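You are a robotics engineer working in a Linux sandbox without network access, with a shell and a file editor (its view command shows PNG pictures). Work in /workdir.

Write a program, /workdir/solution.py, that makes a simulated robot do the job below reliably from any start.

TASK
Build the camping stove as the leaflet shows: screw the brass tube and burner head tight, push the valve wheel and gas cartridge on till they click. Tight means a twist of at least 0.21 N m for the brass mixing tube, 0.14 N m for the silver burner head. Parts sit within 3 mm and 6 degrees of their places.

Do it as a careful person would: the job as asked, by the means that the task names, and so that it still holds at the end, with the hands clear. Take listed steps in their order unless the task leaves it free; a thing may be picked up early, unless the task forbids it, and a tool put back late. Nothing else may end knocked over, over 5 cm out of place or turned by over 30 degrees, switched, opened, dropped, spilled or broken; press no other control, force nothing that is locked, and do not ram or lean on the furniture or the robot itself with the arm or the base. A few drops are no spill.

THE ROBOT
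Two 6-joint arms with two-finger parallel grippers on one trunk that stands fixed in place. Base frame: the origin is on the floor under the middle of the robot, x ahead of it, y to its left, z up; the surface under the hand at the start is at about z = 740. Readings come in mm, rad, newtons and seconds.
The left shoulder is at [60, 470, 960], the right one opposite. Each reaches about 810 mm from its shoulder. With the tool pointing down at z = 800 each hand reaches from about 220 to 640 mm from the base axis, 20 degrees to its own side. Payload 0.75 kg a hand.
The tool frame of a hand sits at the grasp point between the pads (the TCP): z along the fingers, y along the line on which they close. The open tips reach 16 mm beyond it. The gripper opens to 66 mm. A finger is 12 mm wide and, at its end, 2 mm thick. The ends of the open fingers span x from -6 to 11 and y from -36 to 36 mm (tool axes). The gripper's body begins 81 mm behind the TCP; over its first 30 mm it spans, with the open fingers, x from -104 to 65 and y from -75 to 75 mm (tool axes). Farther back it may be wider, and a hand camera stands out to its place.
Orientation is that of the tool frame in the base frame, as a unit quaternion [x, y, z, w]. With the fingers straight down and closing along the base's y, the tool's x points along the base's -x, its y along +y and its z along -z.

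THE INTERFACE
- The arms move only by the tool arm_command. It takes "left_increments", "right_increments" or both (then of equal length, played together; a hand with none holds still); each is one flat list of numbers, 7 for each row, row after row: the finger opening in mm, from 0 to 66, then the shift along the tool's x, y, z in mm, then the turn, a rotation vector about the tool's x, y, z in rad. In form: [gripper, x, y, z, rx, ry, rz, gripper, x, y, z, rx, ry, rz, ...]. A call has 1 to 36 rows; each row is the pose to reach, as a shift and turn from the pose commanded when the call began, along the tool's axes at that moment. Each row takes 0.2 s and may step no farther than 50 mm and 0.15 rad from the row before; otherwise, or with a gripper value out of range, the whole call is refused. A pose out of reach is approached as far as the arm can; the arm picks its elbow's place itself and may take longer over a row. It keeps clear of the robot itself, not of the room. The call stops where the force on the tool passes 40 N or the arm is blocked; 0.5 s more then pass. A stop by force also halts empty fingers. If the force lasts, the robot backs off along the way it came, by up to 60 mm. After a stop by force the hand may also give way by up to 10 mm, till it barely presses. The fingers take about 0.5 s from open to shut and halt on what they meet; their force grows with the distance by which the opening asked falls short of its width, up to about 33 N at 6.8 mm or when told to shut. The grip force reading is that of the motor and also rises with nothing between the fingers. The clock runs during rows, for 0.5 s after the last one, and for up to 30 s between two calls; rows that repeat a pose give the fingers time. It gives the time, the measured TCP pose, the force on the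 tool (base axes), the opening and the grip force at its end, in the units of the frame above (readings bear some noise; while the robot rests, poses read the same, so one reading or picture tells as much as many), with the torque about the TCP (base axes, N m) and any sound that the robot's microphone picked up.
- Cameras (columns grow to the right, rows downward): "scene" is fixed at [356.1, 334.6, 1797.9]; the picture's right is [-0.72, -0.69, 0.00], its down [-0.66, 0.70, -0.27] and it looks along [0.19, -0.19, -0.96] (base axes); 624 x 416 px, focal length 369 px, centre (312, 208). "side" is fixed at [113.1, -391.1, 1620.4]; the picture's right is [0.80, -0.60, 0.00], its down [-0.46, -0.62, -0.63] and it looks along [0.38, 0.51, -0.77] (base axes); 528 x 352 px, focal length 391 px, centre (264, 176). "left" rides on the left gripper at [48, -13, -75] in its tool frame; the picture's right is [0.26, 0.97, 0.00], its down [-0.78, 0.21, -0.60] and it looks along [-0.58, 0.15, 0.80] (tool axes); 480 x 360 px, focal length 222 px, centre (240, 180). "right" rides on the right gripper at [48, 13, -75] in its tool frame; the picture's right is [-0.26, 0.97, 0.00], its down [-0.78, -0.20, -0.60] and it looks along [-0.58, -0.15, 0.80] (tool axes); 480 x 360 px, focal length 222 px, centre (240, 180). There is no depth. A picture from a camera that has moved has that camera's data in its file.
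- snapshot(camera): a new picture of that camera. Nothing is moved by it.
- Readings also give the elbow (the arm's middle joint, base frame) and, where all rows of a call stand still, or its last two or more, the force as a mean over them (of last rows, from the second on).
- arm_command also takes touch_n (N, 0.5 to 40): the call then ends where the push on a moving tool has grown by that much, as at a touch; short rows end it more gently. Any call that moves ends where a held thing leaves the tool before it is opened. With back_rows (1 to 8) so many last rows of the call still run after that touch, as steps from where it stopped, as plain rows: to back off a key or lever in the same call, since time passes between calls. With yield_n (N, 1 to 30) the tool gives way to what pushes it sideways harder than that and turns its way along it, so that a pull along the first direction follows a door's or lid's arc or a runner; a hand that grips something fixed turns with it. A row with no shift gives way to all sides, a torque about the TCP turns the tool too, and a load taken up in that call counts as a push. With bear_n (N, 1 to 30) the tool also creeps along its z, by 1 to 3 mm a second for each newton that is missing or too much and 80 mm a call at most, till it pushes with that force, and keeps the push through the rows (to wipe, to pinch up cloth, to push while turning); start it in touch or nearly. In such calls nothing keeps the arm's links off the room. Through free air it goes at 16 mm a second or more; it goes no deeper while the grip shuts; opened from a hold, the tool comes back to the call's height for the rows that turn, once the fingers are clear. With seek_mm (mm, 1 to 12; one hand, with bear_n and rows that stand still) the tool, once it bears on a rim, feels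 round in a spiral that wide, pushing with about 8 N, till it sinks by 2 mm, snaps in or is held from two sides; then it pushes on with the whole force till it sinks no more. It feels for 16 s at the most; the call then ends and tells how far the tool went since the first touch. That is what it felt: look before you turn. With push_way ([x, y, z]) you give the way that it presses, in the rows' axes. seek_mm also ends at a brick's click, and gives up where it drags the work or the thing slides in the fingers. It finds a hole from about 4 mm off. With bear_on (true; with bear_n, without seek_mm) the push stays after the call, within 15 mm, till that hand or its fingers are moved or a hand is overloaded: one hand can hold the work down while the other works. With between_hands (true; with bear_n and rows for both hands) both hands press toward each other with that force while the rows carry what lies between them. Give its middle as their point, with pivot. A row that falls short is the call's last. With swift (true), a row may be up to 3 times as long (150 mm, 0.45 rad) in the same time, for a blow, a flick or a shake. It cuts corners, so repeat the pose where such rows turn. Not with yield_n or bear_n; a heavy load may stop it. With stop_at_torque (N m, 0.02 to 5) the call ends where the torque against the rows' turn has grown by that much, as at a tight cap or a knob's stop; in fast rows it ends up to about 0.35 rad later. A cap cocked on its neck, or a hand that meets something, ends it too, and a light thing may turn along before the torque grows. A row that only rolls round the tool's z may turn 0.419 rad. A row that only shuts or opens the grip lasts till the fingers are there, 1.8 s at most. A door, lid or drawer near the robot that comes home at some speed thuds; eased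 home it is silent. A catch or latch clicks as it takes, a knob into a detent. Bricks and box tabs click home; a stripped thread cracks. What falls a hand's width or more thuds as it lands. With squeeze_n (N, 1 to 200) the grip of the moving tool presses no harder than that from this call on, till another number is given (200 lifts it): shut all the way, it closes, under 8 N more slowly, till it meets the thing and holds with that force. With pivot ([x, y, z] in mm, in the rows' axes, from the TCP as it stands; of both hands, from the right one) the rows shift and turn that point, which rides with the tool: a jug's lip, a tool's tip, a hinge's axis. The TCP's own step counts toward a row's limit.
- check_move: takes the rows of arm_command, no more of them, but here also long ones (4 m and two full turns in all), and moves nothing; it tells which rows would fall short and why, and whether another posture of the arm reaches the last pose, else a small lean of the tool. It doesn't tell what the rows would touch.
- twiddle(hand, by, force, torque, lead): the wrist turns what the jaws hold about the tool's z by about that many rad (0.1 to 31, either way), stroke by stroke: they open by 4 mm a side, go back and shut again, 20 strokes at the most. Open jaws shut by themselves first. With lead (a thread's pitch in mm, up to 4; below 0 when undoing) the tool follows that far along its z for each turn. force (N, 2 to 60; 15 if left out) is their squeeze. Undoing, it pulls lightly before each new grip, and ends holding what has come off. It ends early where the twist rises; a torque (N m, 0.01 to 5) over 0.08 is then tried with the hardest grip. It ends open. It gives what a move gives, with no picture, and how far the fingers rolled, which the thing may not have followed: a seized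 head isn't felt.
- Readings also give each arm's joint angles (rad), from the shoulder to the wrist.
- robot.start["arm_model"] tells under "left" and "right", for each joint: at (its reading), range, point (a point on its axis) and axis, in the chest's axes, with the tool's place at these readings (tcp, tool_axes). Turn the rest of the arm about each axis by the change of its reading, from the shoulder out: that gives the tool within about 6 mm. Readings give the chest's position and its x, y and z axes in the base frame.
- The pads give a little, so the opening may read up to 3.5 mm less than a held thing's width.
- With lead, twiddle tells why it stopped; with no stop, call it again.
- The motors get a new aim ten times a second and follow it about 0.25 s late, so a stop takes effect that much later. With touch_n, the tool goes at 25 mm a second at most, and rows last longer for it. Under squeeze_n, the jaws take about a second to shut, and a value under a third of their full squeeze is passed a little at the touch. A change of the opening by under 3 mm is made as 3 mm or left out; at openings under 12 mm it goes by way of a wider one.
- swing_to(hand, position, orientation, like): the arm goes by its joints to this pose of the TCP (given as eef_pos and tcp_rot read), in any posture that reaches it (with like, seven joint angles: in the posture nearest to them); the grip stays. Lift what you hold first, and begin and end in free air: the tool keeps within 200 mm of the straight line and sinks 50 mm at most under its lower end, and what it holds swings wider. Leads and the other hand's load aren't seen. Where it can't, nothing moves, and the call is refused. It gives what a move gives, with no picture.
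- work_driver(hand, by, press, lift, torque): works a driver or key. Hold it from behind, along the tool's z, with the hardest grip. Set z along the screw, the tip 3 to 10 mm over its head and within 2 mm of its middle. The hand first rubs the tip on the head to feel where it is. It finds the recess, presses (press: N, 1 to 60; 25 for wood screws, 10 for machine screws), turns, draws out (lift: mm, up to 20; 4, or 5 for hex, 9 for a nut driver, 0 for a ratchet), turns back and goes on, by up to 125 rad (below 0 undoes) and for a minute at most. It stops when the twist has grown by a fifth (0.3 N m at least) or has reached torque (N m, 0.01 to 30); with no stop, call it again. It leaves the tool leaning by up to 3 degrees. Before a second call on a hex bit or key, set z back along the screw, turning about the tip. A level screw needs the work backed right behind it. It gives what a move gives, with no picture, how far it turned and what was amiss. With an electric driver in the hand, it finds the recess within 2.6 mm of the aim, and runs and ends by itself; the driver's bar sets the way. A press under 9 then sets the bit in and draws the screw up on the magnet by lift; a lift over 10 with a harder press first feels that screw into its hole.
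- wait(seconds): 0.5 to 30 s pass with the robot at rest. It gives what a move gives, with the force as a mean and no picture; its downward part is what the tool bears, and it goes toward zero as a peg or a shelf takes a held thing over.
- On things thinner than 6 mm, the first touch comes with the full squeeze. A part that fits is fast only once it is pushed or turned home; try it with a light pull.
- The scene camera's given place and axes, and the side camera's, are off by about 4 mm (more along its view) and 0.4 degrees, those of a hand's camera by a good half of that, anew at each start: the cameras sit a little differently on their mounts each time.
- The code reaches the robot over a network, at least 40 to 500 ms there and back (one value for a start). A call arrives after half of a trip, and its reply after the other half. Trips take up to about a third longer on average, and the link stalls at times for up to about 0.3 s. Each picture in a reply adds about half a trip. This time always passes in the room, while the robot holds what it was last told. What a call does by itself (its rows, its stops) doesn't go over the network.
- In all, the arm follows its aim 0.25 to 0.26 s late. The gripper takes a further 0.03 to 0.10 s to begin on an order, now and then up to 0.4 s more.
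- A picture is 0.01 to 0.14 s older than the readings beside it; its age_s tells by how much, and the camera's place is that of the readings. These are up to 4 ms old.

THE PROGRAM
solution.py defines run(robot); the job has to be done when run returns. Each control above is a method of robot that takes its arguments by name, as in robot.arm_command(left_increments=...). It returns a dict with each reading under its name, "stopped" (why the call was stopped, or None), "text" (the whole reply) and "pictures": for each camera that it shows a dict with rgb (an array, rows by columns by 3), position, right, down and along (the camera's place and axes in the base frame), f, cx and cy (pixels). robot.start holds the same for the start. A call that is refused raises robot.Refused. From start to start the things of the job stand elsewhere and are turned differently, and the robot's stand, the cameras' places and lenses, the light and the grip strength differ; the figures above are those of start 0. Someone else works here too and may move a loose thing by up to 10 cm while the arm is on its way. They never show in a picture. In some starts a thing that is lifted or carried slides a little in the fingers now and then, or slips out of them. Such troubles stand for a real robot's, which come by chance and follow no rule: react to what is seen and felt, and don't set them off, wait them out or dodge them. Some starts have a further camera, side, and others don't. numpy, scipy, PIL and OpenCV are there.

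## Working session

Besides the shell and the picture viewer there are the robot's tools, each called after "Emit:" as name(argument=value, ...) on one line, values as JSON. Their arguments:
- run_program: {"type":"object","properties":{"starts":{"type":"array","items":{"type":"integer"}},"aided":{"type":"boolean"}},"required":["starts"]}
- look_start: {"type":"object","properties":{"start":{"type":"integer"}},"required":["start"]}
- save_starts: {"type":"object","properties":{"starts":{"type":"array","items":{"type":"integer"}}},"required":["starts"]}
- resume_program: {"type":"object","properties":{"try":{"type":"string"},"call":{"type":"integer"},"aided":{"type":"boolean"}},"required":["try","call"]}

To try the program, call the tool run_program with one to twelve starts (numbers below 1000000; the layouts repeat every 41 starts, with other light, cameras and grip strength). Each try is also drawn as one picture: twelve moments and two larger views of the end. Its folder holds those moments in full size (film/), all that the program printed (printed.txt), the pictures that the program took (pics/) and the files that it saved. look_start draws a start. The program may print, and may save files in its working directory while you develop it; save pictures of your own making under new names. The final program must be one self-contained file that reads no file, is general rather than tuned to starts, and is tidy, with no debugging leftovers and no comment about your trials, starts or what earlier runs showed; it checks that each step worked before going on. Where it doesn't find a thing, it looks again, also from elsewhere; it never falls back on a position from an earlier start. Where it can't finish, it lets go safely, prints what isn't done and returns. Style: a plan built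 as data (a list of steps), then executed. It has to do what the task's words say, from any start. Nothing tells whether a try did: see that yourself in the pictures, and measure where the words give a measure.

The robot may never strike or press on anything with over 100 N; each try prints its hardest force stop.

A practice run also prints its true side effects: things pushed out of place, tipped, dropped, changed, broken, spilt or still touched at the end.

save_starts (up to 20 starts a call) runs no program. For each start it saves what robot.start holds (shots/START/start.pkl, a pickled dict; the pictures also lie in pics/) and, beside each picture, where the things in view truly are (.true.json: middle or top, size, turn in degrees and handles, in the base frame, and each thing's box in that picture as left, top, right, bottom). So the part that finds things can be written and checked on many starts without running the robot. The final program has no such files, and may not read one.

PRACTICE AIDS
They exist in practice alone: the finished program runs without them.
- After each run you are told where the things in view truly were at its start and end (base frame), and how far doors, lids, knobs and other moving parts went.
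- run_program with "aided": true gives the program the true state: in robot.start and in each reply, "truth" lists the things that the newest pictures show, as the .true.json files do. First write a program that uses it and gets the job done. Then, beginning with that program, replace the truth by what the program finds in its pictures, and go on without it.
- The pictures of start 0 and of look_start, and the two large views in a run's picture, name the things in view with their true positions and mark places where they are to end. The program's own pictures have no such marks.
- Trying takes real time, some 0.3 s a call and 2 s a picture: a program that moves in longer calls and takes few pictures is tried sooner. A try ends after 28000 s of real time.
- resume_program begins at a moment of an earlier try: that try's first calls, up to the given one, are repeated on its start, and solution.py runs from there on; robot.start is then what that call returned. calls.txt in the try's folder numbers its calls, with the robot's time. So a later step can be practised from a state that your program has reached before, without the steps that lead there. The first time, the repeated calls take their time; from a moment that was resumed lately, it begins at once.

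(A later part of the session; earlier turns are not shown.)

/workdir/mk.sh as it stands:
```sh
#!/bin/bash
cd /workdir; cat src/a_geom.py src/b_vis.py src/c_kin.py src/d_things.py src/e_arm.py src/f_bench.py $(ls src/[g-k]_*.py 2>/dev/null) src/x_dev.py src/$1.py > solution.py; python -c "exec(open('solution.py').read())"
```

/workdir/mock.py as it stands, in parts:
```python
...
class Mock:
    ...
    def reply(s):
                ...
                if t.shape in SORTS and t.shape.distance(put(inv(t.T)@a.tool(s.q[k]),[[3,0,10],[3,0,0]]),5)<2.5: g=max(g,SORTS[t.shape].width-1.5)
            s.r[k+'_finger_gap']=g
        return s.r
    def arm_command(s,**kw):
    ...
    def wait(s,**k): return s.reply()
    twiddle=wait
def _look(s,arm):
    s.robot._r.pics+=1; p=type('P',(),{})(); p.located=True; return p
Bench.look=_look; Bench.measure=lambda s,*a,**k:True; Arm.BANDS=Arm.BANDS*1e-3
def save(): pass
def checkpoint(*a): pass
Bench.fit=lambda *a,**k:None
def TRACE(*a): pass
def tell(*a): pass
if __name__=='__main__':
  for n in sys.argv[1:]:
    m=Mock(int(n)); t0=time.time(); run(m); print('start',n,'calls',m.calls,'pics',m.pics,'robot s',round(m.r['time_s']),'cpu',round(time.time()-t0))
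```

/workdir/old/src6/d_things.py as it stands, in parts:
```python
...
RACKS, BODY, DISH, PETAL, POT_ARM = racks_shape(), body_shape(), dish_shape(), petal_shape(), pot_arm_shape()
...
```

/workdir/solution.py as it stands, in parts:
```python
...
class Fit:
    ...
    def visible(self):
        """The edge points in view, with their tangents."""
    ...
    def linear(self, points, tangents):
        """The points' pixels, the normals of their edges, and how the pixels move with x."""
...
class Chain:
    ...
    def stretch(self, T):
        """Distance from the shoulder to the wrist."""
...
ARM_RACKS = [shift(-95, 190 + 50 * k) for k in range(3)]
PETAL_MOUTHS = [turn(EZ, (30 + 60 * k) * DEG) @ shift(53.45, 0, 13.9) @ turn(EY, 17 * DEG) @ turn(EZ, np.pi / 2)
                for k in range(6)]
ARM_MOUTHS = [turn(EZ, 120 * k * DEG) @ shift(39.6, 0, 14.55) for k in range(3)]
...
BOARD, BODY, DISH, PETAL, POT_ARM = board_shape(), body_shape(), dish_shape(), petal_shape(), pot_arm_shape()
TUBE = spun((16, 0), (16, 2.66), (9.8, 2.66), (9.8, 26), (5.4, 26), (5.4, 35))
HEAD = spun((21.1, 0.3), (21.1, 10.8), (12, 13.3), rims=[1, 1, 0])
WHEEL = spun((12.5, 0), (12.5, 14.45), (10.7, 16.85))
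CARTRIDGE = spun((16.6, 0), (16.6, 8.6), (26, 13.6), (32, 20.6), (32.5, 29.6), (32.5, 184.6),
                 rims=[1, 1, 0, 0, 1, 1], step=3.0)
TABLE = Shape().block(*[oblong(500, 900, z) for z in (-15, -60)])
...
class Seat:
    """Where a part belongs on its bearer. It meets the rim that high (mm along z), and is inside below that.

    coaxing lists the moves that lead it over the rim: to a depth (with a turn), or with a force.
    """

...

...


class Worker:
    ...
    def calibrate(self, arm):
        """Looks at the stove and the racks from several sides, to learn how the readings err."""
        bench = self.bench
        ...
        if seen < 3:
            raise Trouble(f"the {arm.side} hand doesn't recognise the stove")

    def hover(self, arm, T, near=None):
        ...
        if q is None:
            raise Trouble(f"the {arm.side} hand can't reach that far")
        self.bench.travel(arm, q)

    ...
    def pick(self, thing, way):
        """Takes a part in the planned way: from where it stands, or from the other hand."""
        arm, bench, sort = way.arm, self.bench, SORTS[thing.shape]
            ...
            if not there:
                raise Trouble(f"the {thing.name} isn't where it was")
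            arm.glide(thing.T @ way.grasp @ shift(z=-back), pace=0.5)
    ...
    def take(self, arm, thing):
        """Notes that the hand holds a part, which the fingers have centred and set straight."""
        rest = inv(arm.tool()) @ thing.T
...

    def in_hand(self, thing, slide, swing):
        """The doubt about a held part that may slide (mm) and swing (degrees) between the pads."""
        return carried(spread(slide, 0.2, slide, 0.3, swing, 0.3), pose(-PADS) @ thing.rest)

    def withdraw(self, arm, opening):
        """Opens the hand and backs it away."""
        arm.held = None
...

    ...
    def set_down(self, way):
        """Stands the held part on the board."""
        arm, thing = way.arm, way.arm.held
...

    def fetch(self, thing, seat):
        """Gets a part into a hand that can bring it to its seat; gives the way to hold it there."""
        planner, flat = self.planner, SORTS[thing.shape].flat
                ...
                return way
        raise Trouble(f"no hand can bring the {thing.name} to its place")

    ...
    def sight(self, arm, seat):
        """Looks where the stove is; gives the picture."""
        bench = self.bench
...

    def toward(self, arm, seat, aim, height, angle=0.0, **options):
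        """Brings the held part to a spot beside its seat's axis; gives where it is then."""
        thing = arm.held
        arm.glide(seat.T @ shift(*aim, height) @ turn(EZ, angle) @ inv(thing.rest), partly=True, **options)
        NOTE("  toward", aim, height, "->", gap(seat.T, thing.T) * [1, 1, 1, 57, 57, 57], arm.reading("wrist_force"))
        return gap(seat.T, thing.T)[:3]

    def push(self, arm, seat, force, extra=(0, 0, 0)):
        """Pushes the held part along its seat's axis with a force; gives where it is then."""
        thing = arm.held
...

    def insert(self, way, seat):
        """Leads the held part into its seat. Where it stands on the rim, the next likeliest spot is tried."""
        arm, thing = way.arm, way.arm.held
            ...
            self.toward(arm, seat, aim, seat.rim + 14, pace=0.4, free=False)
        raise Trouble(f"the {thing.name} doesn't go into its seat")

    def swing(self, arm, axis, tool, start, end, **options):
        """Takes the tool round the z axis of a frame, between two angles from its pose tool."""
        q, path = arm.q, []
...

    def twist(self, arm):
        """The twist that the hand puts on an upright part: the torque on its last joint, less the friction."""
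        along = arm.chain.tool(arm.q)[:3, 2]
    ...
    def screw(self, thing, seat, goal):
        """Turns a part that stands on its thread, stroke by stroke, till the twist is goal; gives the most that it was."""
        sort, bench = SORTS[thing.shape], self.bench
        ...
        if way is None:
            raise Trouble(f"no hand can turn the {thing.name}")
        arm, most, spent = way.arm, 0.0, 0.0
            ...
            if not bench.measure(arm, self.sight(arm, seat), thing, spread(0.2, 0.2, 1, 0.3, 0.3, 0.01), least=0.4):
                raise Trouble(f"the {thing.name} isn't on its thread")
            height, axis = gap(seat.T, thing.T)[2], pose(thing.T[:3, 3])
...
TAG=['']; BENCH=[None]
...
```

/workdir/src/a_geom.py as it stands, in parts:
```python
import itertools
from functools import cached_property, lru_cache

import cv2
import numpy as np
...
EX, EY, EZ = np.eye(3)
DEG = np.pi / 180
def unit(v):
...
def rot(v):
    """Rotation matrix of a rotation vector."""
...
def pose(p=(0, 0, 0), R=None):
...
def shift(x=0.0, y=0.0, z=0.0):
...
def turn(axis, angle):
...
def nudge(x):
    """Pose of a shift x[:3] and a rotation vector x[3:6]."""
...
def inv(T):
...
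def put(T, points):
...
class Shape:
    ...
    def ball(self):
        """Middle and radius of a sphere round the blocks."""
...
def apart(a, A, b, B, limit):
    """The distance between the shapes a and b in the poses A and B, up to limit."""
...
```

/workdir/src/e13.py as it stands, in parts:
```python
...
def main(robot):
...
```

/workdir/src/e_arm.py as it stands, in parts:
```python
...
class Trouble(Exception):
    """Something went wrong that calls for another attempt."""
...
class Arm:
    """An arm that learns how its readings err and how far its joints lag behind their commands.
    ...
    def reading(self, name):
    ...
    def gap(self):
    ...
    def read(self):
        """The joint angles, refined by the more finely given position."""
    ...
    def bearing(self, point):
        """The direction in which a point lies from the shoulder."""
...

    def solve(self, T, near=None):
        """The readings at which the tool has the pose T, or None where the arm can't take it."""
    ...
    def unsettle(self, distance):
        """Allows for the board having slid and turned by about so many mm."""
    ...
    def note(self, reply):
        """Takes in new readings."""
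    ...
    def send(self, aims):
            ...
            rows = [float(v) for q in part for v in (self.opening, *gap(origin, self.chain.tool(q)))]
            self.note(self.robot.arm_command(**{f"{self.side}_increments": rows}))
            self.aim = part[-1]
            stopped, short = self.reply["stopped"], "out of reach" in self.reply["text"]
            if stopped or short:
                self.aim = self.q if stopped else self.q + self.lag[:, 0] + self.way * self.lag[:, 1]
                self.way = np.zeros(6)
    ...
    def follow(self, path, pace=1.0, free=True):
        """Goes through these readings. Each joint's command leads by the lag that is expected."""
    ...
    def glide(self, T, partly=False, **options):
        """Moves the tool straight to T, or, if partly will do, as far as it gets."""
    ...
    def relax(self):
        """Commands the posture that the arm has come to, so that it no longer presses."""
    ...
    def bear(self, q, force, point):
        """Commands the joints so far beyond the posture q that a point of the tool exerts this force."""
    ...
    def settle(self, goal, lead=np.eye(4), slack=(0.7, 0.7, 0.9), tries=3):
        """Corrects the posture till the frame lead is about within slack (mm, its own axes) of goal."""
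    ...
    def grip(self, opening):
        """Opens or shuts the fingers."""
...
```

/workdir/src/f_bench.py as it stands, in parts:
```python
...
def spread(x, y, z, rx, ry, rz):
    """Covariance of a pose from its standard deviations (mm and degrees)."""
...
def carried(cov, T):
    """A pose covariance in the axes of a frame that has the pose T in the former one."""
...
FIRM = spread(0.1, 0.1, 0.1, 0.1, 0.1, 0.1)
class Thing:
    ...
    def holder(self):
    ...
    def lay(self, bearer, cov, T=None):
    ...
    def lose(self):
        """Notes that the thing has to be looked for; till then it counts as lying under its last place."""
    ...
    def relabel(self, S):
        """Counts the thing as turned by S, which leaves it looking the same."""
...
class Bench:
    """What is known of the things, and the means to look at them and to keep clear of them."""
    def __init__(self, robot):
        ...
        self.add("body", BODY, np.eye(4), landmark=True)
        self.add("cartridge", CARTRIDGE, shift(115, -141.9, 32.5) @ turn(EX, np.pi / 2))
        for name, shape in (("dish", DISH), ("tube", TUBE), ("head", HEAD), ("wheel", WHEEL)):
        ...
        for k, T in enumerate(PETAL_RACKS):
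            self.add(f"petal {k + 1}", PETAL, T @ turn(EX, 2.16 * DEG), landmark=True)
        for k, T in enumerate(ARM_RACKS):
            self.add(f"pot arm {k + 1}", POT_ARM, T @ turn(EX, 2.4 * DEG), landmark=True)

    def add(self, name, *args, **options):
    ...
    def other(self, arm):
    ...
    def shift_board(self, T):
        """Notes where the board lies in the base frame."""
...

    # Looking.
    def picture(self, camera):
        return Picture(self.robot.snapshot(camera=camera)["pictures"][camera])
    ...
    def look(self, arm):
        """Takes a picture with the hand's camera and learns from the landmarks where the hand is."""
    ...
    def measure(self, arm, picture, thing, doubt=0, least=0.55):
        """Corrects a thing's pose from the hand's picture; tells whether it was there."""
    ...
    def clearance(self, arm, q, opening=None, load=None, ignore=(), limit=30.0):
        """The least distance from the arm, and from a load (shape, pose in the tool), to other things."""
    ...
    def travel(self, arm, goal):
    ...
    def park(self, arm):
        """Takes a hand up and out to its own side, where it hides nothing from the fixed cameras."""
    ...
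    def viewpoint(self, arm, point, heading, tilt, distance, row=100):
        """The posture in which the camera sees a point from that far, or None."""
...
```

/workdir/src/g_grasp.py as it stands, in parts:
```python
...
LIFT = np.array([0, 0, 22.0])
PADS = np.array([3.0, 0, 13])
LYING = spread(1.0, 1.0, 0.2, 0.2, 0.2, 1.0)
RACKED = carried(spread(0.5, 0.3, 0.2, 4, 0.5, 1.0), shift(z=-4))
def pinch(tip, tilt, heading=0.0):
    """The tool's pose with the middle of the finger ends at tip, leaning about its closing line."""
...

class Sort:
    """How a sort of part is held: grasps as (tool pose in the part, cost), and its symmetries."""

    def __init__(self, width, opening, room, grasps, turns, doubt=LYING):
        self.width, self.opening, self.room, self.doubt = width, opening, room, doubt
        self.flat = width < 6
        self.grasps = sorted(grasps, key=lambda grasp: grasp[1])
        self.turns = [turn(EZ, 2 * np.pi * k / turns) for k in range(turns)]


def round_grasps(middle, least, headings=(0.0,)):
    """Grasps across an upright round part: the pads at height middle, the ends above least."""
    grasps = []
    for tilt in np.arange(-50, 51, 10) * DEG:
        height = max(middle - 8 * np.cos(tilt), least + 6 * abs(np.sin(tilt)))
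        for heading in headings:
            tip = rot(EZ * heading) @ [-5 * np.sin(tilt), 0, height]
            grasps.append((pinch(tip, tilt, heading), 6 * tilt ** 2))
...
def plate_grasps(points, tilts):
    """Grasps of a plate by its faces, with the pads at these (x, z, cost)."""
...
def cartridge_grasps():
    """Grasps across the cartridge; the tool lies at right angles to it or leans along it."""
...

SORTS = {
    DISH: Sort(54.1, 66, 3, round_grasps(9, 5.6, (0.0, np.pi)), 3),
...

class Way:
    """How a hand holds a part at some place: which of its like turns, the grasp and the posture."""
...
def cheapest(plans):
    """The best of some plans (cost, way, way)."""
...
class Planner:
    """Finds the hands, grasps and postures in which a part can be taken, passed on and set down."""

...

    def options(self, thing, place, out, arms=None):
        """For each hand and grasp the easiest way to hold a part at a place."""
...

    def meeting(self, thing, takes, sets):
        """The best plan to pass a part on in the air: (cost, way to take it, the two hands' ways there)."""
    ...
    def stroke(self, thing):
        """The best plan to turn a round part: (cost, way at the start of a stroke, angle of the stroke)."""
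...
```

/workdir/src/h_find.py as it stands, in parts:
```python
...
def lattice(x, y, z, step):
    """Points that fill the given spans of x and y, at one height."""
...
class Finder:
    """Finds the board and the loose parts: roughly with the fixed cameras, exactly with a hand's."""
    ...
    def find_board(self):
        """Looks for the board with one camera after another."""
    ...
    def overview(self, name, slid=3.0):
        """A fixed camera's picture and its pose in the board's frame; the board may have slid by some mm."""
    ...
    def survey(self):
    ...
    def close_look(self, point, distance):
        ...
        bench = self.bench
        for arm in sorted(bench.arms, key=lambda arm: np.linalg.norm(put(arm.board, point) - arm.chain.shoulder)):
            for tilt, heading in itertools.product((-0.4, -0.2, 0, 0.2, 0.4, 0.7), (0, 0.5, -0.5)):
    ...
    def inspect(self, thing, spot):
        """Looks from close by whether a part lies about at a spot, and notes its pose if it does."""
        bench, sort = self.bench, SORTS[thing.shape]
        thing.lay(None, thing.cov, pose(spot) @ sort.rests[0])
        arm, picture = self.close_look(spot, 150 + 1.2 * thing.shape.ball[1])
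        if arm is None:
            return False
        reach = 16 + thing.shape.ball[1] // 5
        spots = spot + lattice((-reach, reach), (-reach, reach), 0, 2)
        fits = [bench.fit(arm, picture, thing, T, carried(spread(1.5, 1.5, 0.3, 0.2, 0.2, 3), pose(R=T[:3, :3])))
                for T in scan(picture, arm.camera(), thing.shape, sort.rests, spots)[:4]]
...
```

```bash
cd /workdir; python - <<'EOF'
p='/workdir/src/h_find.py'; s=open(p).read()
s=s.replace('''        reach = 16 + thing.shape.ball[1] // 5
        spots = spot + lattice((-reach, reach), (-reach, reach), 0, 2)
''','''        reach = 14 + 0.55 * size
        spots = spot + lattice((-reach, reach), (-reach, reach), 0, 2 + size // 40)
''')
s=s.replace("bench, sort = self.bench, SORTS[thing.shape]\n        thing.lay(None, thing.cov, pose(spot) @ sort.rests[0])\n        arm, picture = self.close_look(spot, 150 + 1.2 * thing.shape.ball[1])",
"bench, sort, size = self.bench, SORTS[thing.shape], thing.shape.ball[1]\n        thing.lay(None, thing.cov, pose(spot) @ sort.rests[0])\n        arm, picture = self.close_look(spot, 150 + 1.2 * size)")
open(p,'w').write(s)

p='/workdir/src/g_grasp.py'; s=open(p).read()
a=s.index("class Sort:"); b=s.index("def round_grasps")
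s=s[:a]+'''class Sort:
    """A sort of part: its width in the fingers, the opening and the room (mm) to take it with, its grasps as
    (tool pose in the part, cost), how many of its turns look alike, and the poses in which it may lie about.
    """

    def __init__(self, width, opening, room, grasps, turns, rests=(np.eye(4),), doubt=LYING):
        self.width, self.opening, self.room, self.rests, self.doubt = width, opening, room, rests, doubt
        self.flat = width < 6
        self.grasps = sorted(grasps, key=lambda grasp: grasp[1])
        self.turns = [turn(EZ, 2 * np.pi * k / turns) for k in range(turns)]


def swivels(T, angles):
    return [turn(EZ, angle * DEG) @ T for angle in angles]


'''+s[b:]
a=s.index("SORTS = {"); b=s.index("class Way:")
s=s[:a]+'''def pot_arm_grasps():
    grasps = plate_grasps([(0, 48, 0), (0, 61, 0.5), (0, 32, 1.5)], range(-80, 81, 10))
    return grasps + [(turn(EZ, np.pi) @ G, cost) for G, cost in grasps]


def petal_grasps():
    points = [(0, 38, 0), (0, 48, 0.5), (15, 41, 1), (-15, 41, 1), (12, 28, 1.5), (-12, 28, 1.5)]
    return plate_grasps(points, range(-90, 91, 10))


SORTS = {
    DISH: Sort(54.1, 66, 3, round_grasps(9, 5.6, (0.0, np.pi)), 3, swivels(np.eye(4), range(0, 120, 5))),
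    TUBE: Sort(19.6, 40, 4, round_grasps(16, 6.5), 24),
    HEAD: Sort(42.2, 60, 1.5, round_grasps(6, 2.4), 24),
    WHEEL: Sort(25, 42, 2.5, round_grasps(11, 3.5), 24),
    POT_ARM: Sort(3, 22, 6, pot_arm_grasps(), 1, doubt=RACKED),
    PETAL: Sort(2, 20, 6, petal_grasps(), 2, doubt=RACKED),
    CARTRIDGE: Sort(65, 66, 4, cartridge_grasps(), 36, swivels(shift(0, 92, 32.5) @ turn(EX, np.pi / 2), range(0, 360, 5)),
                    spread(1, 1, 2, 0.5, 0.5, 0.01)),
}


'''+s[b:]
a=s.index("    def options(self"); b=s.index("    def meeting(self")
s=s[:a]+'''    def options(self, thing, place, out, grasps=None):
        """The easiest way to hold a part at a place, for each of the grasps, or for each that a hand can have."""
        sort, ways = SORTS[thing.shape], {}
        grasps = grasps or {(arm, k): grasp for arm in self.bench.arms for k, grasp in enumerate(sort.grasps)}
        for key, (grasp, cost) in grasps.items():
            way = self.way(key[0], thing, place, sort.turns, grasp, out)
            if way:
                way.cost += cost / 2
                ways[key] = way
        return ways

    def present(self, thing):
        """The grasp in which a part is held now, if it is."""
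        return {(thing.holder, None): (inv(thing.rest), 0)} if thing.holder else None

    def takes(self, thing):
        """The ways to take a part where it is."""
        if thing.holder:
            return {(thing.holder, None): Way(thing.holder, thing.T, np.eye(4), inv(thing.rest), 0, thing.holder.q)}
        return self.options(thing, thing.T, LIFT)

    def direct(self, takes, sets):
        """The best plan to take and set down with the same hand and grasp."""
        return cheapest((takes[key].cost + sets[key].cost, takes[key], sets[key]) for key in takes if key in sets)

    def free_spots(self, thing):
        """Free spots of the board for a part to stand on, those first that are near both shoulders."""
        arms, given = self.bench.arms, []
        others = [other for other in self.bench.things.values() if other is not thing and other.shape not in (TABLE, BOARD)]
        spots = [shift(x, y) for x in range(-135, 136, 10) for y in range(-450, 120, 10)]
        for T in sorted(spots, key=lambda T: max(arm.distance(T[:3, 3]) for arm in arms)):
            if all(np.linalg.norm(T - S) > 25 for S in given) \\
                    and apart(thing.shape, T @ shift(z=1), RACKS, np.eye(4), 10) >= 10 \\
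                    and all(apart(thing.shape, T, other.shape, other.T, 12) >= 12 for other in others):
                given.append(T)
                yield T @ turn(EZ, len(given) * 25 * DEG)

    def halt(self, thing, takes, sets):
        """The best plan to stand a part on the board on its way: (cost, way to take it, way to stand it)."""
        plans = []
        for T in self.free_spots(thing):
            there = self.options(thing, T, LIFT)
            held = self.options(thing, T, LIFT, self.present(thing)) if thing.holder else there
            cost, take, set_down = self.direct(takes, held)
            plans.append((cost + self.direct(there, sets)[0], take, set_down))
            if len(plans) >= (5 if cheapest(plans)[0] < 8 else 15):
                break
        return cheapest(plans)

'''+s[b:]
open(p,'w').write(s)

p='/workdir/src/e_arm.py'; s=open(p).read()
s=s.replace('''    def solve(self, T, near=None):''','''    def distance(self, point):
        """How far a point is from the shoulder."""
        return np.linalg.norm(put(self.board, point) - self.chain.shoulder)

    def solve(self, T, near=None):''')
open(p,'w').write(s)
p='/workdir/src/h_find.py'; s=open(p).read()
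s=s.replace("key=lambda arm: np.linalg.norm(put(arm.board, point) - arm.chain.shoulder))","key=lambda arm: arm.distance(point))")
open(p,'w').write(s)
p='/workdir/src/a_geom.py'; s=open(p).read()
s=s.replace("import itertools\n","import itertools\nfrom collections import namedtuple\nfrom contextlib import suppress\n")
open(p,'w').write(s)
EOF
cat > src/i_skill.py <<'EOF'


# ---------------------------------------------------------------- taking and carrying
class Carrier:
    """Takes parts, passes them on and sets them down."""

    def __init__(self, robot):
        self.robot, self.bench = robot, Bench(robot)
        self.things, self.planner, self.finder = self.bench.things, Planner(self.bench), Finder(self.bench)

    def hover(self, arm, T, near=None):
        q = arm.solve(T, near)
        if q is None:
            raise Trouble(f"the {arm.side} hand can't reach that far")
        self.bench.travel(arm, q)

    def pick(self, thing, way):
        """Takes a part in the planned way: from where it stands, or from the other hand."""
        arm, bench, sort, giver = way.arm, self.bench, SORTS[thing.shape], thing.holder
        if giver is arm:
            return
        thing.relabel(way.turn)
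        if not giver:
            bench.park(bench.other(arm))
        arm.opening = sort.opening
        self.hover(arm, thing.T @ way.grasp @ shift(z=-45), way.q)
        for back in (12, 0) if sort.flat else (20, 8, 0):
            picture = bench.look(arm)
            # A plate shows only its edge from here; the fingers will set it straight.
            if not sort.flat and not bench.measure(arm, picture, thing, sort.doubt, least=0.35):
                thing.lose()
                raise Trouble(f"the {thing.name} isn't where it was")
            arm.glide(thing.T @ way.grasp @ shift(z=-back), pace=0.5)
        arm.settle(thing.T @ way.grasp)
        arm.grip(0)
        NOTE("pick", arm.side, thing.name, "gap", arm.gap, "off", gap(thing.T @ way.grasp, arm.tool()) * [1, 1, 1, 57, 57, 57])
        arm.least_gap = max(0.25, sort.width - 4.5)
        if not arm.least_gap < arm.gap < sort.width + 2:
            if not giver:
                thing.lose()
            raise Trouble(f"the fingers shut to {arm.gap:.0f} mm on the {thing.name}")
        self.take(arm, thing)
        if giver:
            self.withdraw(giver, sort.opening)
            bench.park(giver)
        else:
            arm.glide(pose(LIFT) @ arm.tool(), pace=0.4, free=False)

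    def take(self, arm, thing):
        """Notes that the hand holds a part, which the fingers have centred and set straight."""
        rest = inv(arm.tool()) @ thing.T
        held = put(inv(rest), PADS) * [SORTS[thing.shape].flat, 0, 1]
        at = put(rest, held) * [1, 0, 1]
        rest = pose(R=rot(np.cross(rest[:3, 1] * np.sign(rest[1, 1]), EY))) @ rest
        rest[:3, 3] += at - put(rest, held)
        thing.bearer, thing.rest, arm.held = arm, rest, thing
        thing.cov = self.in_hand(thing, 0.6, 0.8)

    def in_hand(self, thing, slide, swing):
        """The doubt about a held part that may slide (mm) and swing (degrees) between the pads."""
        return carried(spread(slide, 0.2, slide, 0.3, swing, 0.3), pose(-PADS) @ thing.rest)

    def check_hold(self, arm, picture):
        """Sees how the held part sits in the fingers: about as it did, or slid."""
        thing = arm.held
        near, far = (self.bench.fit(arm, picture, thing, cov=thing.cov + self.in_hand(thing, *doubt))
                     for doubt in ((1.2, 2.5), (4, 7)))
        TRACE("near", arm, near)
        TRACE("far", arm, far)
        fit = far if far.support > near.support + 0.07 else near
        if fit.support > 0.33:
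            thing.rest, thing.cov = thing.rest @ nudge(fit.x), fit.cov

    def withdraw(self, arm, opening):
        """Opens the hand and backs it away."""
        arm.held = None
        arm.relax()
        arm.grip(opening)
        arm.glide(arm.tool() @ shift(z=-45), partly=True, pace=0.5, free=False)

    def let_go(self, thing, bearer, cov, T):
        arm = thing.holder
        thing.lay(bearer, cov, T)
        self.withdraw(arm, SORTS[thing.shape].opening)

    def set_down(self, thing, way):
        """Stands the held part on the board."""
        arm = way.arm
        self.hover(arm, pose(LIFT) @ way.T @ inv(thing.rest), way.q)
        self.check_hold(arm, self.bench.look(arm))
        arm.glide(shift(z=5) @ way.T @ inv(thing.rest), pace=0.5)
        for depth in (3, 6, 9):
            arm.glide(shift(z=-depth) @ way.T @ inv(thing.rest), pace=0.25, free=False)
            if thing.T[2, 3] - way.T[2, 3] > 2 - depth:
                break
        NOTE("set down", thing.name, gap(way.T, thing.T))
        self.let_go(thing, None, spread(2, 2, 0.2, 0.2, 0.2, 2), pose([*thing.T[:2, 3], way.T[2, 3]], way.T[:3, :3]))

    def pass_on(self, thing, giving, taking):
        """Hands a part from one hand to the other."""
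        self.hover(giving.arm, giving.T @ inv(thing.rest), giving.q)
        self.check_hold(giving.arm, self.bench.look(giving.arm))
        self.pick(thing, taking)

    def fetch(self, thing, seat):
        """Gets a part into a hand that can bring it to its seat; gives the way to hold it there."""
        planner, flat = self.planner, SORTS[thing.shape].flat
        if thing.lost or not (flat or thing.holder):
            self.finder.locate(thing)
        sets = planner.options(thing, seat.T, seat.out)
        for patience in (3, np.inf):
            takes = planner.takes(thing)
            held = planner.options(thing, seat.T, seat.out, planner.present(thing)) if thing.holder else sets
            if not takes or not sets:
                break
            cost, take, way = planner.direct(takes, held)
            if cost > patience + sum(min(way.cost for way in ways.values()) for ways in (takes, sets)):
                relay, first, stop = (planner.meeting if flat else planner.halt)(thing, takes, sets)
                NOTE("relay", relay, "direct", cost)
                if relay + 1 < cost:
                    self.pick(thing, first)
                    if flat:
                        self.pass_on(thing, *stop)
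                    else:
                        self.set_down(thing, stop)
                    continue
            if take:
                NOTE("direct", cost, "stretch", way.arm.chain.stretch(way.arm.chain.tool(way.q)), "tilt", np.arccos(-way.grasp[2, 2]) / DEG)
                self.pick(thing, take)
                return way
        raise Trouble(f"no hand can bring the {thing.name} to its place")


# ---------------------------------------------------------------- fitting parts together
NESTED = spread(0.7, 0.7, 0.4, 0.15, 0.15, 0.5)


class Seat:
    """Where a part belongs on its bearer. It meets the rim that high (mm along z), and is inside below that.

    coaxing lists the moves that lead it over the rim: to a depth (with a turn), or with a force.
    """

    def __init__(self, bearer, rest, rim, inside, coaxing):
        self.bearer, self.rest, self.rim, self.inside, self.coaxing = bearer, rest, rim, inside, coaxing
        self.lift = LIFT * (1 - self.T[2, 2])
        self.out = self.T[:3, 2] * (rim + 8) + self.lift

    @property
    def T(self):
        return self.bearer.T @ self.rest


class Fitter(Carrier):
    """Leads parts into their seats and brings them home."""

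    def sight(self, arm, seat):
        """Looks where the stove is; gives the picture."""
        bench = self.bench
        picture = bench.look(arm)
        bench.measure(arm, picture, self.things["body"], NESTED, least=0.4)
        if seat.bearer.shape is DISH:
            bench.measure(arm, picture, seat.bearer, spread(0.2, 0.2, 0.1, 0.1, 0.1, 0.5), least=0.4)
        return picture

    def toward(self, thing, seat, aim, height, angle=0.0, **options):
        """Brings the held part to a spot beside its seat's axis; gives where it is then."""
        thing.holder.glide(seat.T @ shift(*aim, height) @ turn(EZ, angle) @ inv(thing.rest), partly=True, **options)
        NOTE("  toward", aim, height, "->", gap(seat.T, thing.T) * [1, 1, 1, 57, 57, 57], thing.holder.reading("wrist_force"))
        return gap(seat.T, thing.T)[:3]

    def push(self, thing, seat, force, extra=(0, 0, 0)):
        """Pushes the held part along its seat's axis with a force; gives where it is then."""
        arm, at = thing.holder, gap(seat.T, thing.T)
        q = arm.solve(seat.T @ shift(*at[:2] / 2, at[2] - 1) @ inv(thing.rest), arm.q)
        arm.bear(arm.q if q is None else q, extra - force * seat.T[:3, 2], thing.rest[:3, 3])
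        NOTE("  push", force, "->", gap(seat.T, thing.T) * [1, 1, 1, 57, 57, 57], arm.reading("wrist_force"))
        return gap(seat.T, thing.T)[:3]

    def insert(self, thing, way, seat):
        """Leads the held part into its seat. Where it stands on the rim, the next likeliest spot is tried."""
        arm = way.arm
        thing.relabel(inv(way.turn))
        spots = np.mgrid[-4:4.1:0.25, -4:4.1:0.25].reshape(2, -1).T
        odds, aim = (1 + (spots ** 2).sum(1) / 1.5) ** -2, np.zeros(2)
        self.hover(arm, pose(seat.lift) @ seat.T @ shift(z=seat.rim + 16) @ inv(thing.rest), way.q)
        for _ in range(8):
            self.check_hold(arm, self.sight(arm, seat))
            self.toward(thing, seat, aim, seat.rim + 8, pace=0.4)
            self.toward(thing, seat, aim, seat.rim + 4, pace=0.3)
            self.check_hold(arm, self.sight(arm, seat))
            arm.settle(seat.T @ shift(*aim, seat.rim + 3), thing.rest, slack=(0.5, 0.5, 1.5))
            for kind, amount, angle in seat.coaxing:
                if kind == "depth":
                    at = self.toward(thing, seat, aim, seat.rim - amount, angle, pace=0.2, free=False)
                else:
                    at = self.push(thing, seat, amount)
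                if at[2] < seat.inside:
                    return
            odds = odds * (1 - 0.8 * np.exp(-(((spots - at[:2]) ** 2).sum(1) / 1.5) ** 2))
            aim = spots[cv2.GaussianBlur(odds.reshape(33, 33), (0, 0), 3).argmax()]
            arm.relax()
            self.toward(thing, seat, aim, seat.rim + 14, pace=0.4, free=False)
        raise Trouble(f"the {thing.name} doesn't go into its seat")

    def lay_in(self, thing, seat):
        """Lets a part down to the floor of its seat."""
        arm = thing.holder
        if arm:
            self.push(thing, seat, 5)
            self.let_go(thing, seat.bearer, SORTS[thing.shape].doubt, seat.T)
            self.bench.measure(arm, self.sight(arm, seat), thing, least=0.4)
            NOTE("seated", gap(seat.T, thing.T) * [1, 1, 1, 57, 57, 57])

    def screw_on(self, thing, seat, thread, twist, least):
        """Stands a part on its thread and screws it down, if possible to twist, and at least to least (N m)."""
        if thing.holder:
            self.push(thing, seat, 5)
            self.let_go(thing, seat.bearer, spread(0.3, 0.3, 1, 0.3, 0.3, 0.01), seat.T @ shift(z=thread))
        reached = self.screw(thing, seat, twist)
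        NOTE("most", reached)
        if reached < least:
            raise Trouble(f"the {thing.name} has only come to {reached:.2f} N m")
        thing.lay(seat.bearer, FIRM, seat.T)

    def swing(self, arm, axis, tool, start, end, **options):
        """Takes the tool round the z axis of a frame, between two angles from its pose tool."""
        q, path = arm.q, []
        for angle in np.linspace(start, end, int(abs(end - start) / 0.05) + 2)[1:]:
            q = arm.solve(axis @ turn(EZ, angle) @ inv(axis) @ tool, q)
            if q is None:
                break
            path.append(q)
        if path:
            arm.follow(path, **options)

    def twist(self, arm):
        """The twist that the hand puts on an upright part: the torque on its last joint, less the friction."""
        along = arm.chain.tool(arm.q)[:3, 2]
        torques = [arm.reading("moment") @ along]
        while abs(np.mean(torques)) > 0.15 + 0.025 * len(torques) and len(torques) < 6:
            arm.note(self.robot.wait(seconds=0.5))
            torques.append(arm.reading("moment") @ along)
        return (np.mean(torques) * np.sign(along[2]) - 0.04) / abs(along[2])

    def screw(self, thing, seat, goal):
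        """Turns a part that stands on its thread, stroke by stroke, till the twist is goal; gives the most that it was."""
        sort, bench = SORTS[thing.shape], self.bench
        _, way, span = self.planner.stroke(thing)
        if way is None:
            raise Trouble(f"no hand can turn the {thing.name}")
        arm, most, spent = way.arm, 0.0, 0.0
        NOTE("stroke", arm.side, span, "tilt", np.arccos(-way.grasp[2, 2]) / DEG, way.q)
        bench.park(bench.other(arm))
        arm.opening = sort.opening
        self.hover(arm, way.T @ way.grasp @ shift(z=-15), way.q)
        for _ in range(int(45 / span)):
            if not bench.measure(arm, self.sight(arm, seat), thing, spread(0.2, 0.2, 1, 0.3, 0.3, 0.01), least=0.33):
                thing.lose()
                raise Trouble(f"the {thing.name} isn't on its thread")
            height, axis = gap(seat.T, thing.T)[2], pose(thing.T[:3, 3])
            tool = axis @ way.turn @ way.grasp
            arm.glide(tool, pace=0.4)
            arm.settle(tool)
            arm.grip(0)
            angle = twist = 0.0
            while angle < span and most < goal:
                step = min(1.0 if height > 3 else 0.15 if twist > 0.09 else 0.35, span - angle + 1e-6)
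                self.swing(arm, axis, shift(z=-3 if height > 1.5 else -1) @ tool, -angle, -angle - step, pace=0.6, free=False)
                angle, twist = angle + step, self.twist(arm)
                NOTE("   turn", angle, "h", height, "twist", twist, "lag", (arm.aim - arm.q - arm.lag[:, 0])[5] * 1e3, gap(axis @ turn(EZ, -angle) @ inv(axis) @ tool, arm.tool())[:3], arm.reading("wrist_force"))
                if height < 2.8:
                    most, spent = max(most, twist), spent + step * (twist > 0.12)
            arm.relax()
            arm.grip(sort.opening)
            if most >= goal or spent > 3:
                break
            self.swing(arm, axis, shift(z=1) @ tool, -angle, 0)
        self.withdraw(arm, sort.opening)
        return most

    def click_on(self, thing, seat):
        """Leaves the wheel on its stem and pushes on its top with shut fingers till it snaps home.

        The stove gives way till its gas socket rests on the board, and is eased back afterward.
        """
        if thing.holder:
            self.toward(thing, seat, (0, 0), -1, pace=0.2, free=False)
            self.let_go(thing, seat.bearer, FIRM, seat.T)
        if self.bench.snapped():
            return
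        way = min(self.planner.options(thing, thing.T, 0 * LIFT).values(), key=lambda way: way.cost, default=None)
        if way is None:
            raise Trouble(f"no hand can push the {thing.name}")
        arm, R, hinge = way.arm, (way.T @ way.grasp)[:3, :3], seat.bearer.T @ shift(0, -50, 4)
        tip = np.array([3.2 - np.clip(30 * R[2, 0], -5.7, 5.7), 0, 17])

        def touching(lean, depth):
            top = put(hinge @ turn(EX, lean * DEG) @ inv(hinge) @ thing.T, (0, 0, 16.85 - depth))
            return pose(top - R @ tip, R)

        self.bench.park(self.bench.other(arm))
        arm.opening = SORTS[thing.shape].opening
        self.hover(arm, touching(0, -25), way.q)
        if not self.bench.measure(arm, self.sight(arm, seat), thing, spread(0.5, 0.5, 1.5, 0.5, 0.5, 0.01), least=0.3):
            thing.lose()
            raise Trouble(f"the {thing.name} isn't on its stem")
        arm.grip(0)
        arm.glide(touching(0, -5), pace=0.4)
        arm.settle(touching(0, -5))
        with suppress(Stopped):
            for lean in (0, 3, 6, 9):
                arm.glide(touching(lean, 2), pace=0.2, free=False)
            q = arm.q
            for force in range(12, 40, 3):
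                if not self.bench.snapped():
                    arm.bear(q, rot(EX * 5 * DEG) @ -EZ * force, tip)
                    NOTE("  thumb", force, gap(arm.tool(q), arm.tool())[:3], arm.reading("wrist_force"))
        arm.relax()
        for lean, depth in ((6, -1), (3, -1), (0, -1), (0, -30)):
            arm.glide(touching(lean, depth), pace=0.2 if depth > -5 else 0.5, free=False)
        if not self.bench.snapped():
            raise Trouble(f"the {thing.name} doesn't click")
        thing.lay(seat.bearer, FIRM, seat.T)

    def plug_in(self, thing, seat):
        """Pushes the held cartridge till it snaps home, bearing down a little lest the stove tip."""
        if thing.holder:
            with suppress(Stopped):
                for force in range(8, 39, 2):
                    if not self.bench.snapped():
                        self.push(thing, seat, force, -EZ * (2 + force / 6))
            if not self.bench.snapped():
                raise Trouble(f"the {thing.name} doesn't click")
            self.let_go(thing, seat.bearer, FIRM, seat.T)
EOF
cat > src/j_plan.py <<'EOF'


# ---------------------------------------------------------------- the job
# Ways to coax a part over its seat's rim: (to a depth in mm, or with a force in N; amount; turn in rad).
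STRAIGHT = [("depth", 6, 0), ("depth", 9, 0), ("force", 7, 0)]
TURNING = [("depth", 6, 0), ("depth", 9, -0.12), ("depth", 10, 0.12), ("depth", 10, 0), ("force", 14, 0)]
LEVEL = [("depth", 3, 0), ("force", 3, 0), ("force", 6, 0), ("force", 9, 0)]

# The leaflet's steps: the part, what bears it, its seat (pose, rim, inside, coaxing), and how it is brought home.
Step = namedtuple("Step", "part bearer seat finish options", defaults=[{}])
PLAN = [
    Step("dish", "body", (shift(z=38.44) @ turn(EZ, np.pi / 2), 10.8, 2.5, STRAIGHT), Fitter.lay_in),
    Step("tube", "body", (shift(z=50.44), 12.3, 6.5, TURNING), Fitter.screw_on, dict(thread=3.7, twist=0.26, least=0.16)),
    # The head sits on the tube, so its twist goes through the tube's thread, too.
    Step("head", "body", (shift(z=76.4), 9, 6.9, TURNING), Fitter.screw_on, dict(thread=5.5, twist=0.3, least=0.26)),
    Step("wheel", "body", (shift(0, -94.1, 52.6), 9.9, 6, TURNING), Fitter.click_on),
    *[Step(f"pot arm {k + 1}", "dish", (ARM_MOUTHS[j] @ shift(z=-11), 11, 4, STRAIGHT), Fitter.lay_in)
      for k, j in enumerate((2, 0, 1))],
    *[Step(f"petal {k + 1}", "dish", (PETAL_MOUTHS[j] @ shift(z=-10), 10, 3.5, STRAIGHT), Fitter.lay_in)
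      for k, j in enumerate((3, 2, 1, 0, 4, 5))],
    Step("cartridge", "body", (shift(0, -112.6, 33) @ turn(EX, np.pi / 2), 8.4, 5.5, LEVEL), Fitter.plug_in),
]


class Builder(Fitter):
    """Gets ready, carries out the steps, and deals with what goes wrong."""

    def prepare(self):
        bench = self.bench
        for arm in bench.arms:
            arm.follow([arm.parking])
        self.finder.find_board()
        self.finder.survey()
        for arm in (bench.right, bench.left):
            self.attempt(lambda: self.calibrate(arm))
        for thing in self.things.values():
            thing.landmark = thing.shape is BOARD
            if thing.shape in (PETAL, POT_ARM):
                thing.rest = pose(thing.rest[:3, 3])
        if bench.left.board[0, 3] > 490:
            first = self.finder.cameras[self.finder.fixed[0]]
            self.attempt(lambda: self.draw_near(first))

    def calibrate(self, arm):
        """Looks at the stove and the racks from several sides, to learn how the readings err."""
        bench, seen = self.bench, 0
        bench.park(bench.other(arm))
        point = np.array([0, 50 if arm is bench.left else -30, 20])
        for heading, distance in ((0, 340), (1.0, 300), (-1.0, 290), (0, 230), (1.9, 260), (-1.9, 260), (-0.5, 200)):
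            views = (bench.viewpoint(arm, point, arm.bearing(point) + heading * share, tilt, distance + more)
                     for more in (0, 60) for share in (1, 0.7, 0.4) for tilt in np.arange(0.1, 1.2, 0.2))
            q = next((q for q in views if q is not None), None)
            if q is not None:
                bench.travel(arm, q)
                seen += bench.look(arm).located
        if seen < 3:
            raise Trouble(f"the {arm.side} hand doesn't recognise the stove")

    def draw_near(self, first):
        """Swings a far board toward the robot by a rack, till the hands reach the stove's far side.

        first is where the scene camera was at first in the board's frame; the board's middle goes 43 mm.
        """
        bench, arm, camera = self.bench, self.bench.left, self.finder.fixed[0]
        tool, corner = pinch(ARM_RACKS[-1][:3, 3] + 3 * EZ, 0), shift(165, -500)
        bench.park(bench.right)
        arm.opening = 30.0
        self.hover(arm, tool @ shift(z=-75))
        for back in (20, 0):
            bench.look(arm)
            arm.glide(tool @ shift(z=-back), pace=0.5)
        arm.settle(tool)
        arm.grip(0)
        if not 9 < arm.gap < 16:
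            raise Trouble("the fingers haven't got the board's rack")
        force, middles = 3.0, np.array([[0, -60, 0], [0, 0, 0]])
        try:
            while force < 25:
                picture, now = self.finder.overview(camera, slid=4)
                left = 43 - np.linalg.norm(put(first @ inv(now), middles) - middles, axis=1).max()
                NOTE("pull", force, left, gap(inv(first), inv(now)) * [1, 1, 1, 57, 57, 57], gap(tool, arm.tool()) * [1, 1, 1, 57, 57, 57], arm.reading("wrist_force"))
                before = arm.tool()[:3, 3]
                if left < 2 or np.linalg.norm(before - tool[:3, 3]) > 85:
                    break
                lever, start = before - corner[:3, 3], tool[:3, 3] - corner[:3, 3]
                angle = np.arctan2(np.cross(start, lever)[2], start @ lever) + min(8, 1.5 * left) / np.linalg.norm(lever)
                q = arm.solve(corner @ turn(EZ, angle) @ inv(corner) @ tool, arm.q)
                if q is None:
                    break
                arm.bear(q, force * unit(np.cross(EZ, lever)) - 3 * EZ, PADS)
                force += 2 * (np.linalg.norm(arm.tool()[:3, 3] - before) < 0.4 * min(8, 1.5 * left))
            arm.relax()
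            arm.grip(30)
        finally:
            picture, now = self.finder.overview(camera, slid=4)
            bench.shift_board(picture.given @ inv(now))
            self.finder.cameras = {camera: now}
            for hand in bench.arms:
                hand.unsettle(2)
        arm.glide(arm.tool() @ shift(z=-75), pace=0.5, free=False)

    def carry_out(self, step):
        thing, seat = self.things[step.part], Seat(self.things[step.bearer], *step.seat)
        NOTE("STEP", step.part)
        if thing.bearer is not seat.bearer:
            way = self.fetch(thing, seat)
            self.bench.listen()
            self.insert(thing, way, seat)
        step.finish(self, thing, seat, **step.options)

    def attempt(self, action, step=None):
        """Does something, with several attempts if need be."""
        for more in reversed(range(5)):
            try:
                return action()
            except Trouble as trouble:
                NOTE("TROUBLE", trouble)
                if not more:
                    raise
                print(f"Trying again: {trouble}.")
                self.back_off(step)

    def back_off(self, step):
        """Takes the hands out of the work; what is held stays held."""
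        bench = self.bench
        for arm in sorted(bench.arms, key=lambda arm: arm.held is not None):
            with suppress(Trouble):
                if arm.held:
                    seat = Seat(self.things[step.bearer], *step.seat)
                    inside = np.linalg.norm(gap(seat.T, arm.held.T)[:3]) < seat.rim + 6
                    arm.relax()
                    arm.glide(pose(25 * (seat.T[:3, 2] if inside else EZ)) @ arm.tool(), partly=True, pace=0.4, free=False)
                elif bench.clearance(arm, arm.q) < 15:
                    self.withdraw(arm, min(66, max(arm.opening, arm.gap + 18)))

    def clear_away(self):
        """Puts down what is still held and takes the hands away."""
        for arm in self.bench.arms:
            thing = arm.held
            for T in itertools.islice(self.planner.free_spots(thing), 30) if thing else ():
                for way in self.planner.options(thing, T @ SORTS[thing.shape].rests[0], LIFT, self.planner.present(thing)).values():
                    with suppress(Trouble):
                        self.set_down(thing, way)
                if not arm.held:
                    break
            with suppress(Trouble):
                self.bench.park(arm)


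def run(robot):
    builder, steps = Builder(robot), list(PLAN)
    try:
        builder.prepare()
        while steps:
            builder.attempt(lambda: builder.carry_out(steps[0]), steps[0])
            steps.pop(0)
        print("The stove is built.")
    except Trouble as trouble:
        print(f"Stopping: {trouble}. Not done: {', '.join(step.part for step in steps)}.")
        builder.back_off(steps[0])
    builder.clear_away()
EOF
python - <<'EOF'
p='/workdir/src/f_bench.py'; s=open(p).read()
s=s.replace('''    # Looking.
''','''    def listen(self):
        for arm in self.arms:
            arm.heard = ""

    def snapped(self):
        """Whether a catch has been heard to take since listen."""
        return any("snap" in arm.heard for arm in self.arms)

    # Looking.
''')
open(p,'w').write(s)
EOF
cat > src/x_dev.py <<'EOF'


import pickle, time, traceback, builtins
_NF=[]
def say(*a):
    if not _NF: _NF.append(open('notes.txt','w'))
    builtins.print(*a,file=_NF[0],flush=True)
LOG=[]; VERB=[1]; TAG=['']; BENCH=[None]; CLOCK=dict(calls=0.,pics=0.)
np.set_printoptions(precision=2,suppress=True,linewidth=170)
def TRACE(tag,arm,fit):
    say(f'  {arm.side[0] if arm else "-"} {tag} n{fit.count} sup{fit.support:.2f} z{fit.surprise:.1f}',np.r_[fit.x[:3],fit.x[3:]/DEG] if tag!='look' else (lambda g:np.r_[g[:3],g[3:]/DEG])(gap(inv(fit.start),inv(fit.T))),f'#{len(LOG)-hasattr(fit.picture,"rec")}')
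    p=fit.picture; B=BENCH[0]
    if not hasattr(p,'rec'):
        p.rec=dict(rgb=p.rgb,f=p.f,fits=[],tag=TAG[0],given=p.given,t=now(),side=None); LOG.append(p.rec)
    if arm: p.rec.update(side=arm.side,q=arm.q,gap=arm.gap,cam=arm.camera(),tool=arm.tool(),otool=B.other(arm).tool(),ogap=B.other(arm).gap,things={n:t.T for n,t in B.things.items()},error=arm.error)
    p.rec['fits'].append((tag,fit.T,fit.linear(*fit.visible())[0].astype(np.float32) if fit.count>0 else np.zeros((0,2)),fit.support))
def now(): return max(x.reply["time_s"] for x in BENCH[0].arms)
def NOTE(*a):
    if a[0]=='STEP': TAG[0]=a[1]; checkpoint(WORKER[0],a[1].replace(' ',''))
    say(f'[{now():.0f}]',*[np.round(x,2) if isinstance(x,float) else x for x in a])
class Counted:
    def __init__(s,r): s._r=r; s.n=0; s.start=r.start; s.Refused=r.Refused
    def __getattr__(s,k):
        f=getattr(s._r,k)
        def g(*a,**kw):
            t=time.monotonic(); out=f(*a,**kw); s.n+=1; CLOCK['pics' if k=='snapshot' else 'calls']+=time.monotonic()-t
            o=[l for l in out.get('text','').split('\n') if not l.startswith(('left_','right_','chest','time')) and 'joints allow' not in l and 'stops so far' not in l and l.strip()] if k!='snapshot' else []
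            if o: say(f'  !! call {s.n} {k} t={out.get("time_s")}',o)
            return out
        return g
def _ids(): return {k:v for k,v in globals().items() if isinstance(v,(Shape,type))}
DONE=set(); WORKER=[None]
def checkpoint(W,name):
    while name in DONE: name+='+'
    DONE.add(name); ids={id(v):k for k,v in _ids().items()}; ids[id(W.robot)]='ROBOT'
    class P(pickle.Pickler):
        def persistent_id(s,o): return ids.get(id(o))
    P(open(f'ck_{name}.pkl','wb')).dump((W,W.robot.n)); say('CHECKPOINT',name,'call',W.robot.n)
def resume(robot,run,name):
    import glob
    ids=_ids(); ids['ROBOT']=robot
    class U(pickle.Unpickler):
        def persistent_load(s,k): return ids[k]
    W,n=U(open(glob.glob(f'/workdir/runs/{run}*/ck_{name}.pkl')[0],'rb')).load(); robot.n=n; BENCH[0]=W.bench; WORKER[0]=W
    return W
_init=Carrier.__init__
def _i(s,r): _init(s,r); BENCH[0]=s.bench; WORKER[0]=s
Carrier.__init__=_i
final_run=run
def run(robot):
    R=Counted(robot); t0=time.monotonic()
    try: main(R)
    except Exception as e: say(traceback.format_exc()); print('CRASH',repr(e)[:200])
    pickle.dump(LOG,open('log.pkl','wb'))
    say('real',time.monotonic()-t0,'cpu',time.process_time(),CLOCK,'calls',R.n,'pics',len(LOG))
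EOF
echo 'main=final_run' > src/e14.py; rm src/e13.py; ./mk.sh e14; wc solution.py
```

```text
 1992 11825 95948 solution.py
```

```bash
cd /workdir; python - <<'EOF'
p='/workdir/src/e_arm.py'; s=open(p).read()
s=s.replace('''            self.note(self.robot.arm_command(**{f"{self.side}_increments": rows}))
''','''            try:
                self.note(self.robot.arm_command(**{f"{self.side}_increments": rows}))
            except self.robot.Refused as refusal:
                raise Trouble(f"a move of the {self.side} hand was refused: {refusal}") from None
''')
open(p,'w').write(s)
s=open('mock.py').read()
a=s.index("def _look")
s=s[:a]+'''def _look(s,arm):
    s.robot._r.pics+=1; p=type('P',(),{})(); p.located=True; return p
Bench.look=_look; Bench.measure=lambda s,*a,**k:True; Arm.BANDS=Arm.BANDS*1e-3
def checkpoint(*a): pass
Carrier.check_hold=lambda *a:None
def TRACE(*a): pass
def tr(F): return {t['name'].split()[-1]:t for t in F.robot.start['truth']}
def fb(F): c=tr(F)['board']['centre']; F.true=shift(c[0],c[1]+60,755); F.bench.shift_board(F.true); F.cameras['scene']=inv(F.true)
def sv(F):
    for a in F.bench.arms: F.bench.park(a)
    for n in('dish','tube','head','wheel'):
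        t=tr(F)[n]; th=F.bench.things[n]
        if th.lost: th.lay(None,LYING,inv(F.true)@shift(*t['centre'][:2],755)@turn(EZ,(t['yaw']+180)*DEG))
def loc(F,th): sv(F); assert F.close_look(th.T[:3,3]*[1,1,0],150+1.2*th.shape.ball[1])[0]
def ov(F,name,slid=0):
    a=F.bench.left; v=a.chain.tool(a.q)[:3,3]-put(F.true,(165,-500,0)); an=np.arctan2(v[1],v[0])-np.arctan2(790,-260)
    p=type('P',(),{})(); p.given=np.eye(4); return p,inv(F.true@shift(165,-500)@turn(EZ,an)@shift(-165,500))
Finder.find_board=fb; Finder.survey=sv; Finder.locate=loc; Finder.overview=ov
Bench.snapped=lambda s:np.random.rand()<.3 or getattr(s,'sn',0)
_sn=Bench.snapped
def sn(s): s.sn=_sn(s); return s.sn
Bench.snapped=sn
def li(s): s.sn=0
Bench.listen=li; Fitter.twist=lambda s,a:.4
if __name__=='__main__':
  for n in sys.argv[1:]:
    m=Mock(int(n)); t0=time.time(); run(m); print('start',n,'calls',m.calls,'pics',m.pics,'robot s',round(m.r['time_s']),'cpu',round(time.time()-t0))
'''
s=s.replace("            s.r[k+'_finger_gap']=g","            if g==0 and np.linalg.norm(a.tool(s.q[k])[:2,3]-(-95,290))<9 and a.tool(s.q[k])[2,3]<25: g=13\n            s.r[k+'_finger_gap']=g")
open('mock.py','w').write(s)
EOF
./mk.sh e14; export OMP_NUM_THREADS=1; mkdir -p v/m1 v/m2; (cd v/m1; ln -sf ../../shots ../../solution.py .; python ../../mock.py 0; grep -v toward notes.txt | grep -E "relay|TROUBLE|Error|pull|line" | cut -c1-150 | head -40) > v/o1.txt 2>&1 & (cd v/m2; ln -sf ../../shots ../../solution.py .; python ../../mock.py 20;  grep -E "relay|TROUBLE|Error|line" notes.txt | cut -c1-150 | head -20) > v/o2.txt 2>&1; wait; cat v/o1.txt v/o2.txt
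```

```text
Trying again: the fingers haven't got the board's rack.
Trying again: the fingers haven't got the board's rack.
Trying again: the fingers haven't got the board's rack.
Trying again: the fingers haven't got the board's rack.
Stopping: the fingers haven't got the board's rack. Not done: dish, tube, head, wheel, pot arm 1, pot arm 2, pot arm 3, petal 1, petal 2, petal 3, petal 4, petal 5, petal 6, cartridge.
start 0 calls 59 pics 24 robot s 164 cpu 2
[119] TROUBLE the fingers haven't got the board's rack
[130] TROUBLE the fingers haven't got the board's rack
[140] TROUBLE the fingers haven't got the board's rack
[150] TROUBLE the fingers haven't got the board's rack
[161] TROUBLE the fingers haven't got the board's rack
Trying again: the dish slipped out of the right hand.
Trying again: the dish slipped out of the right hand.
Trying again: the dish slipped out of the right hand.
Trying again: the dish slipped out of the right hand.
Stopping: the dish slipped out of the right hand. Not done: dish, tube, head, wheel, pot arm 1, pot arm 2, pot arm 3, petal 1, petal 2, petal 3, petal 4, petal 5, petal 6, cartridge.
start 20 calls 80 pics 34 robot s 233 cpu 7
[126] TROUBLE the dish slipped out of the right hand
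[151] TROUBLE the dish slipped out of the right hand
[175] TROUBLE the dish slipped out of the right hand
[199] TROUBLE the dish slipped out of the right hand
[223] TROUBLE the dish slipped out of the right hand
```

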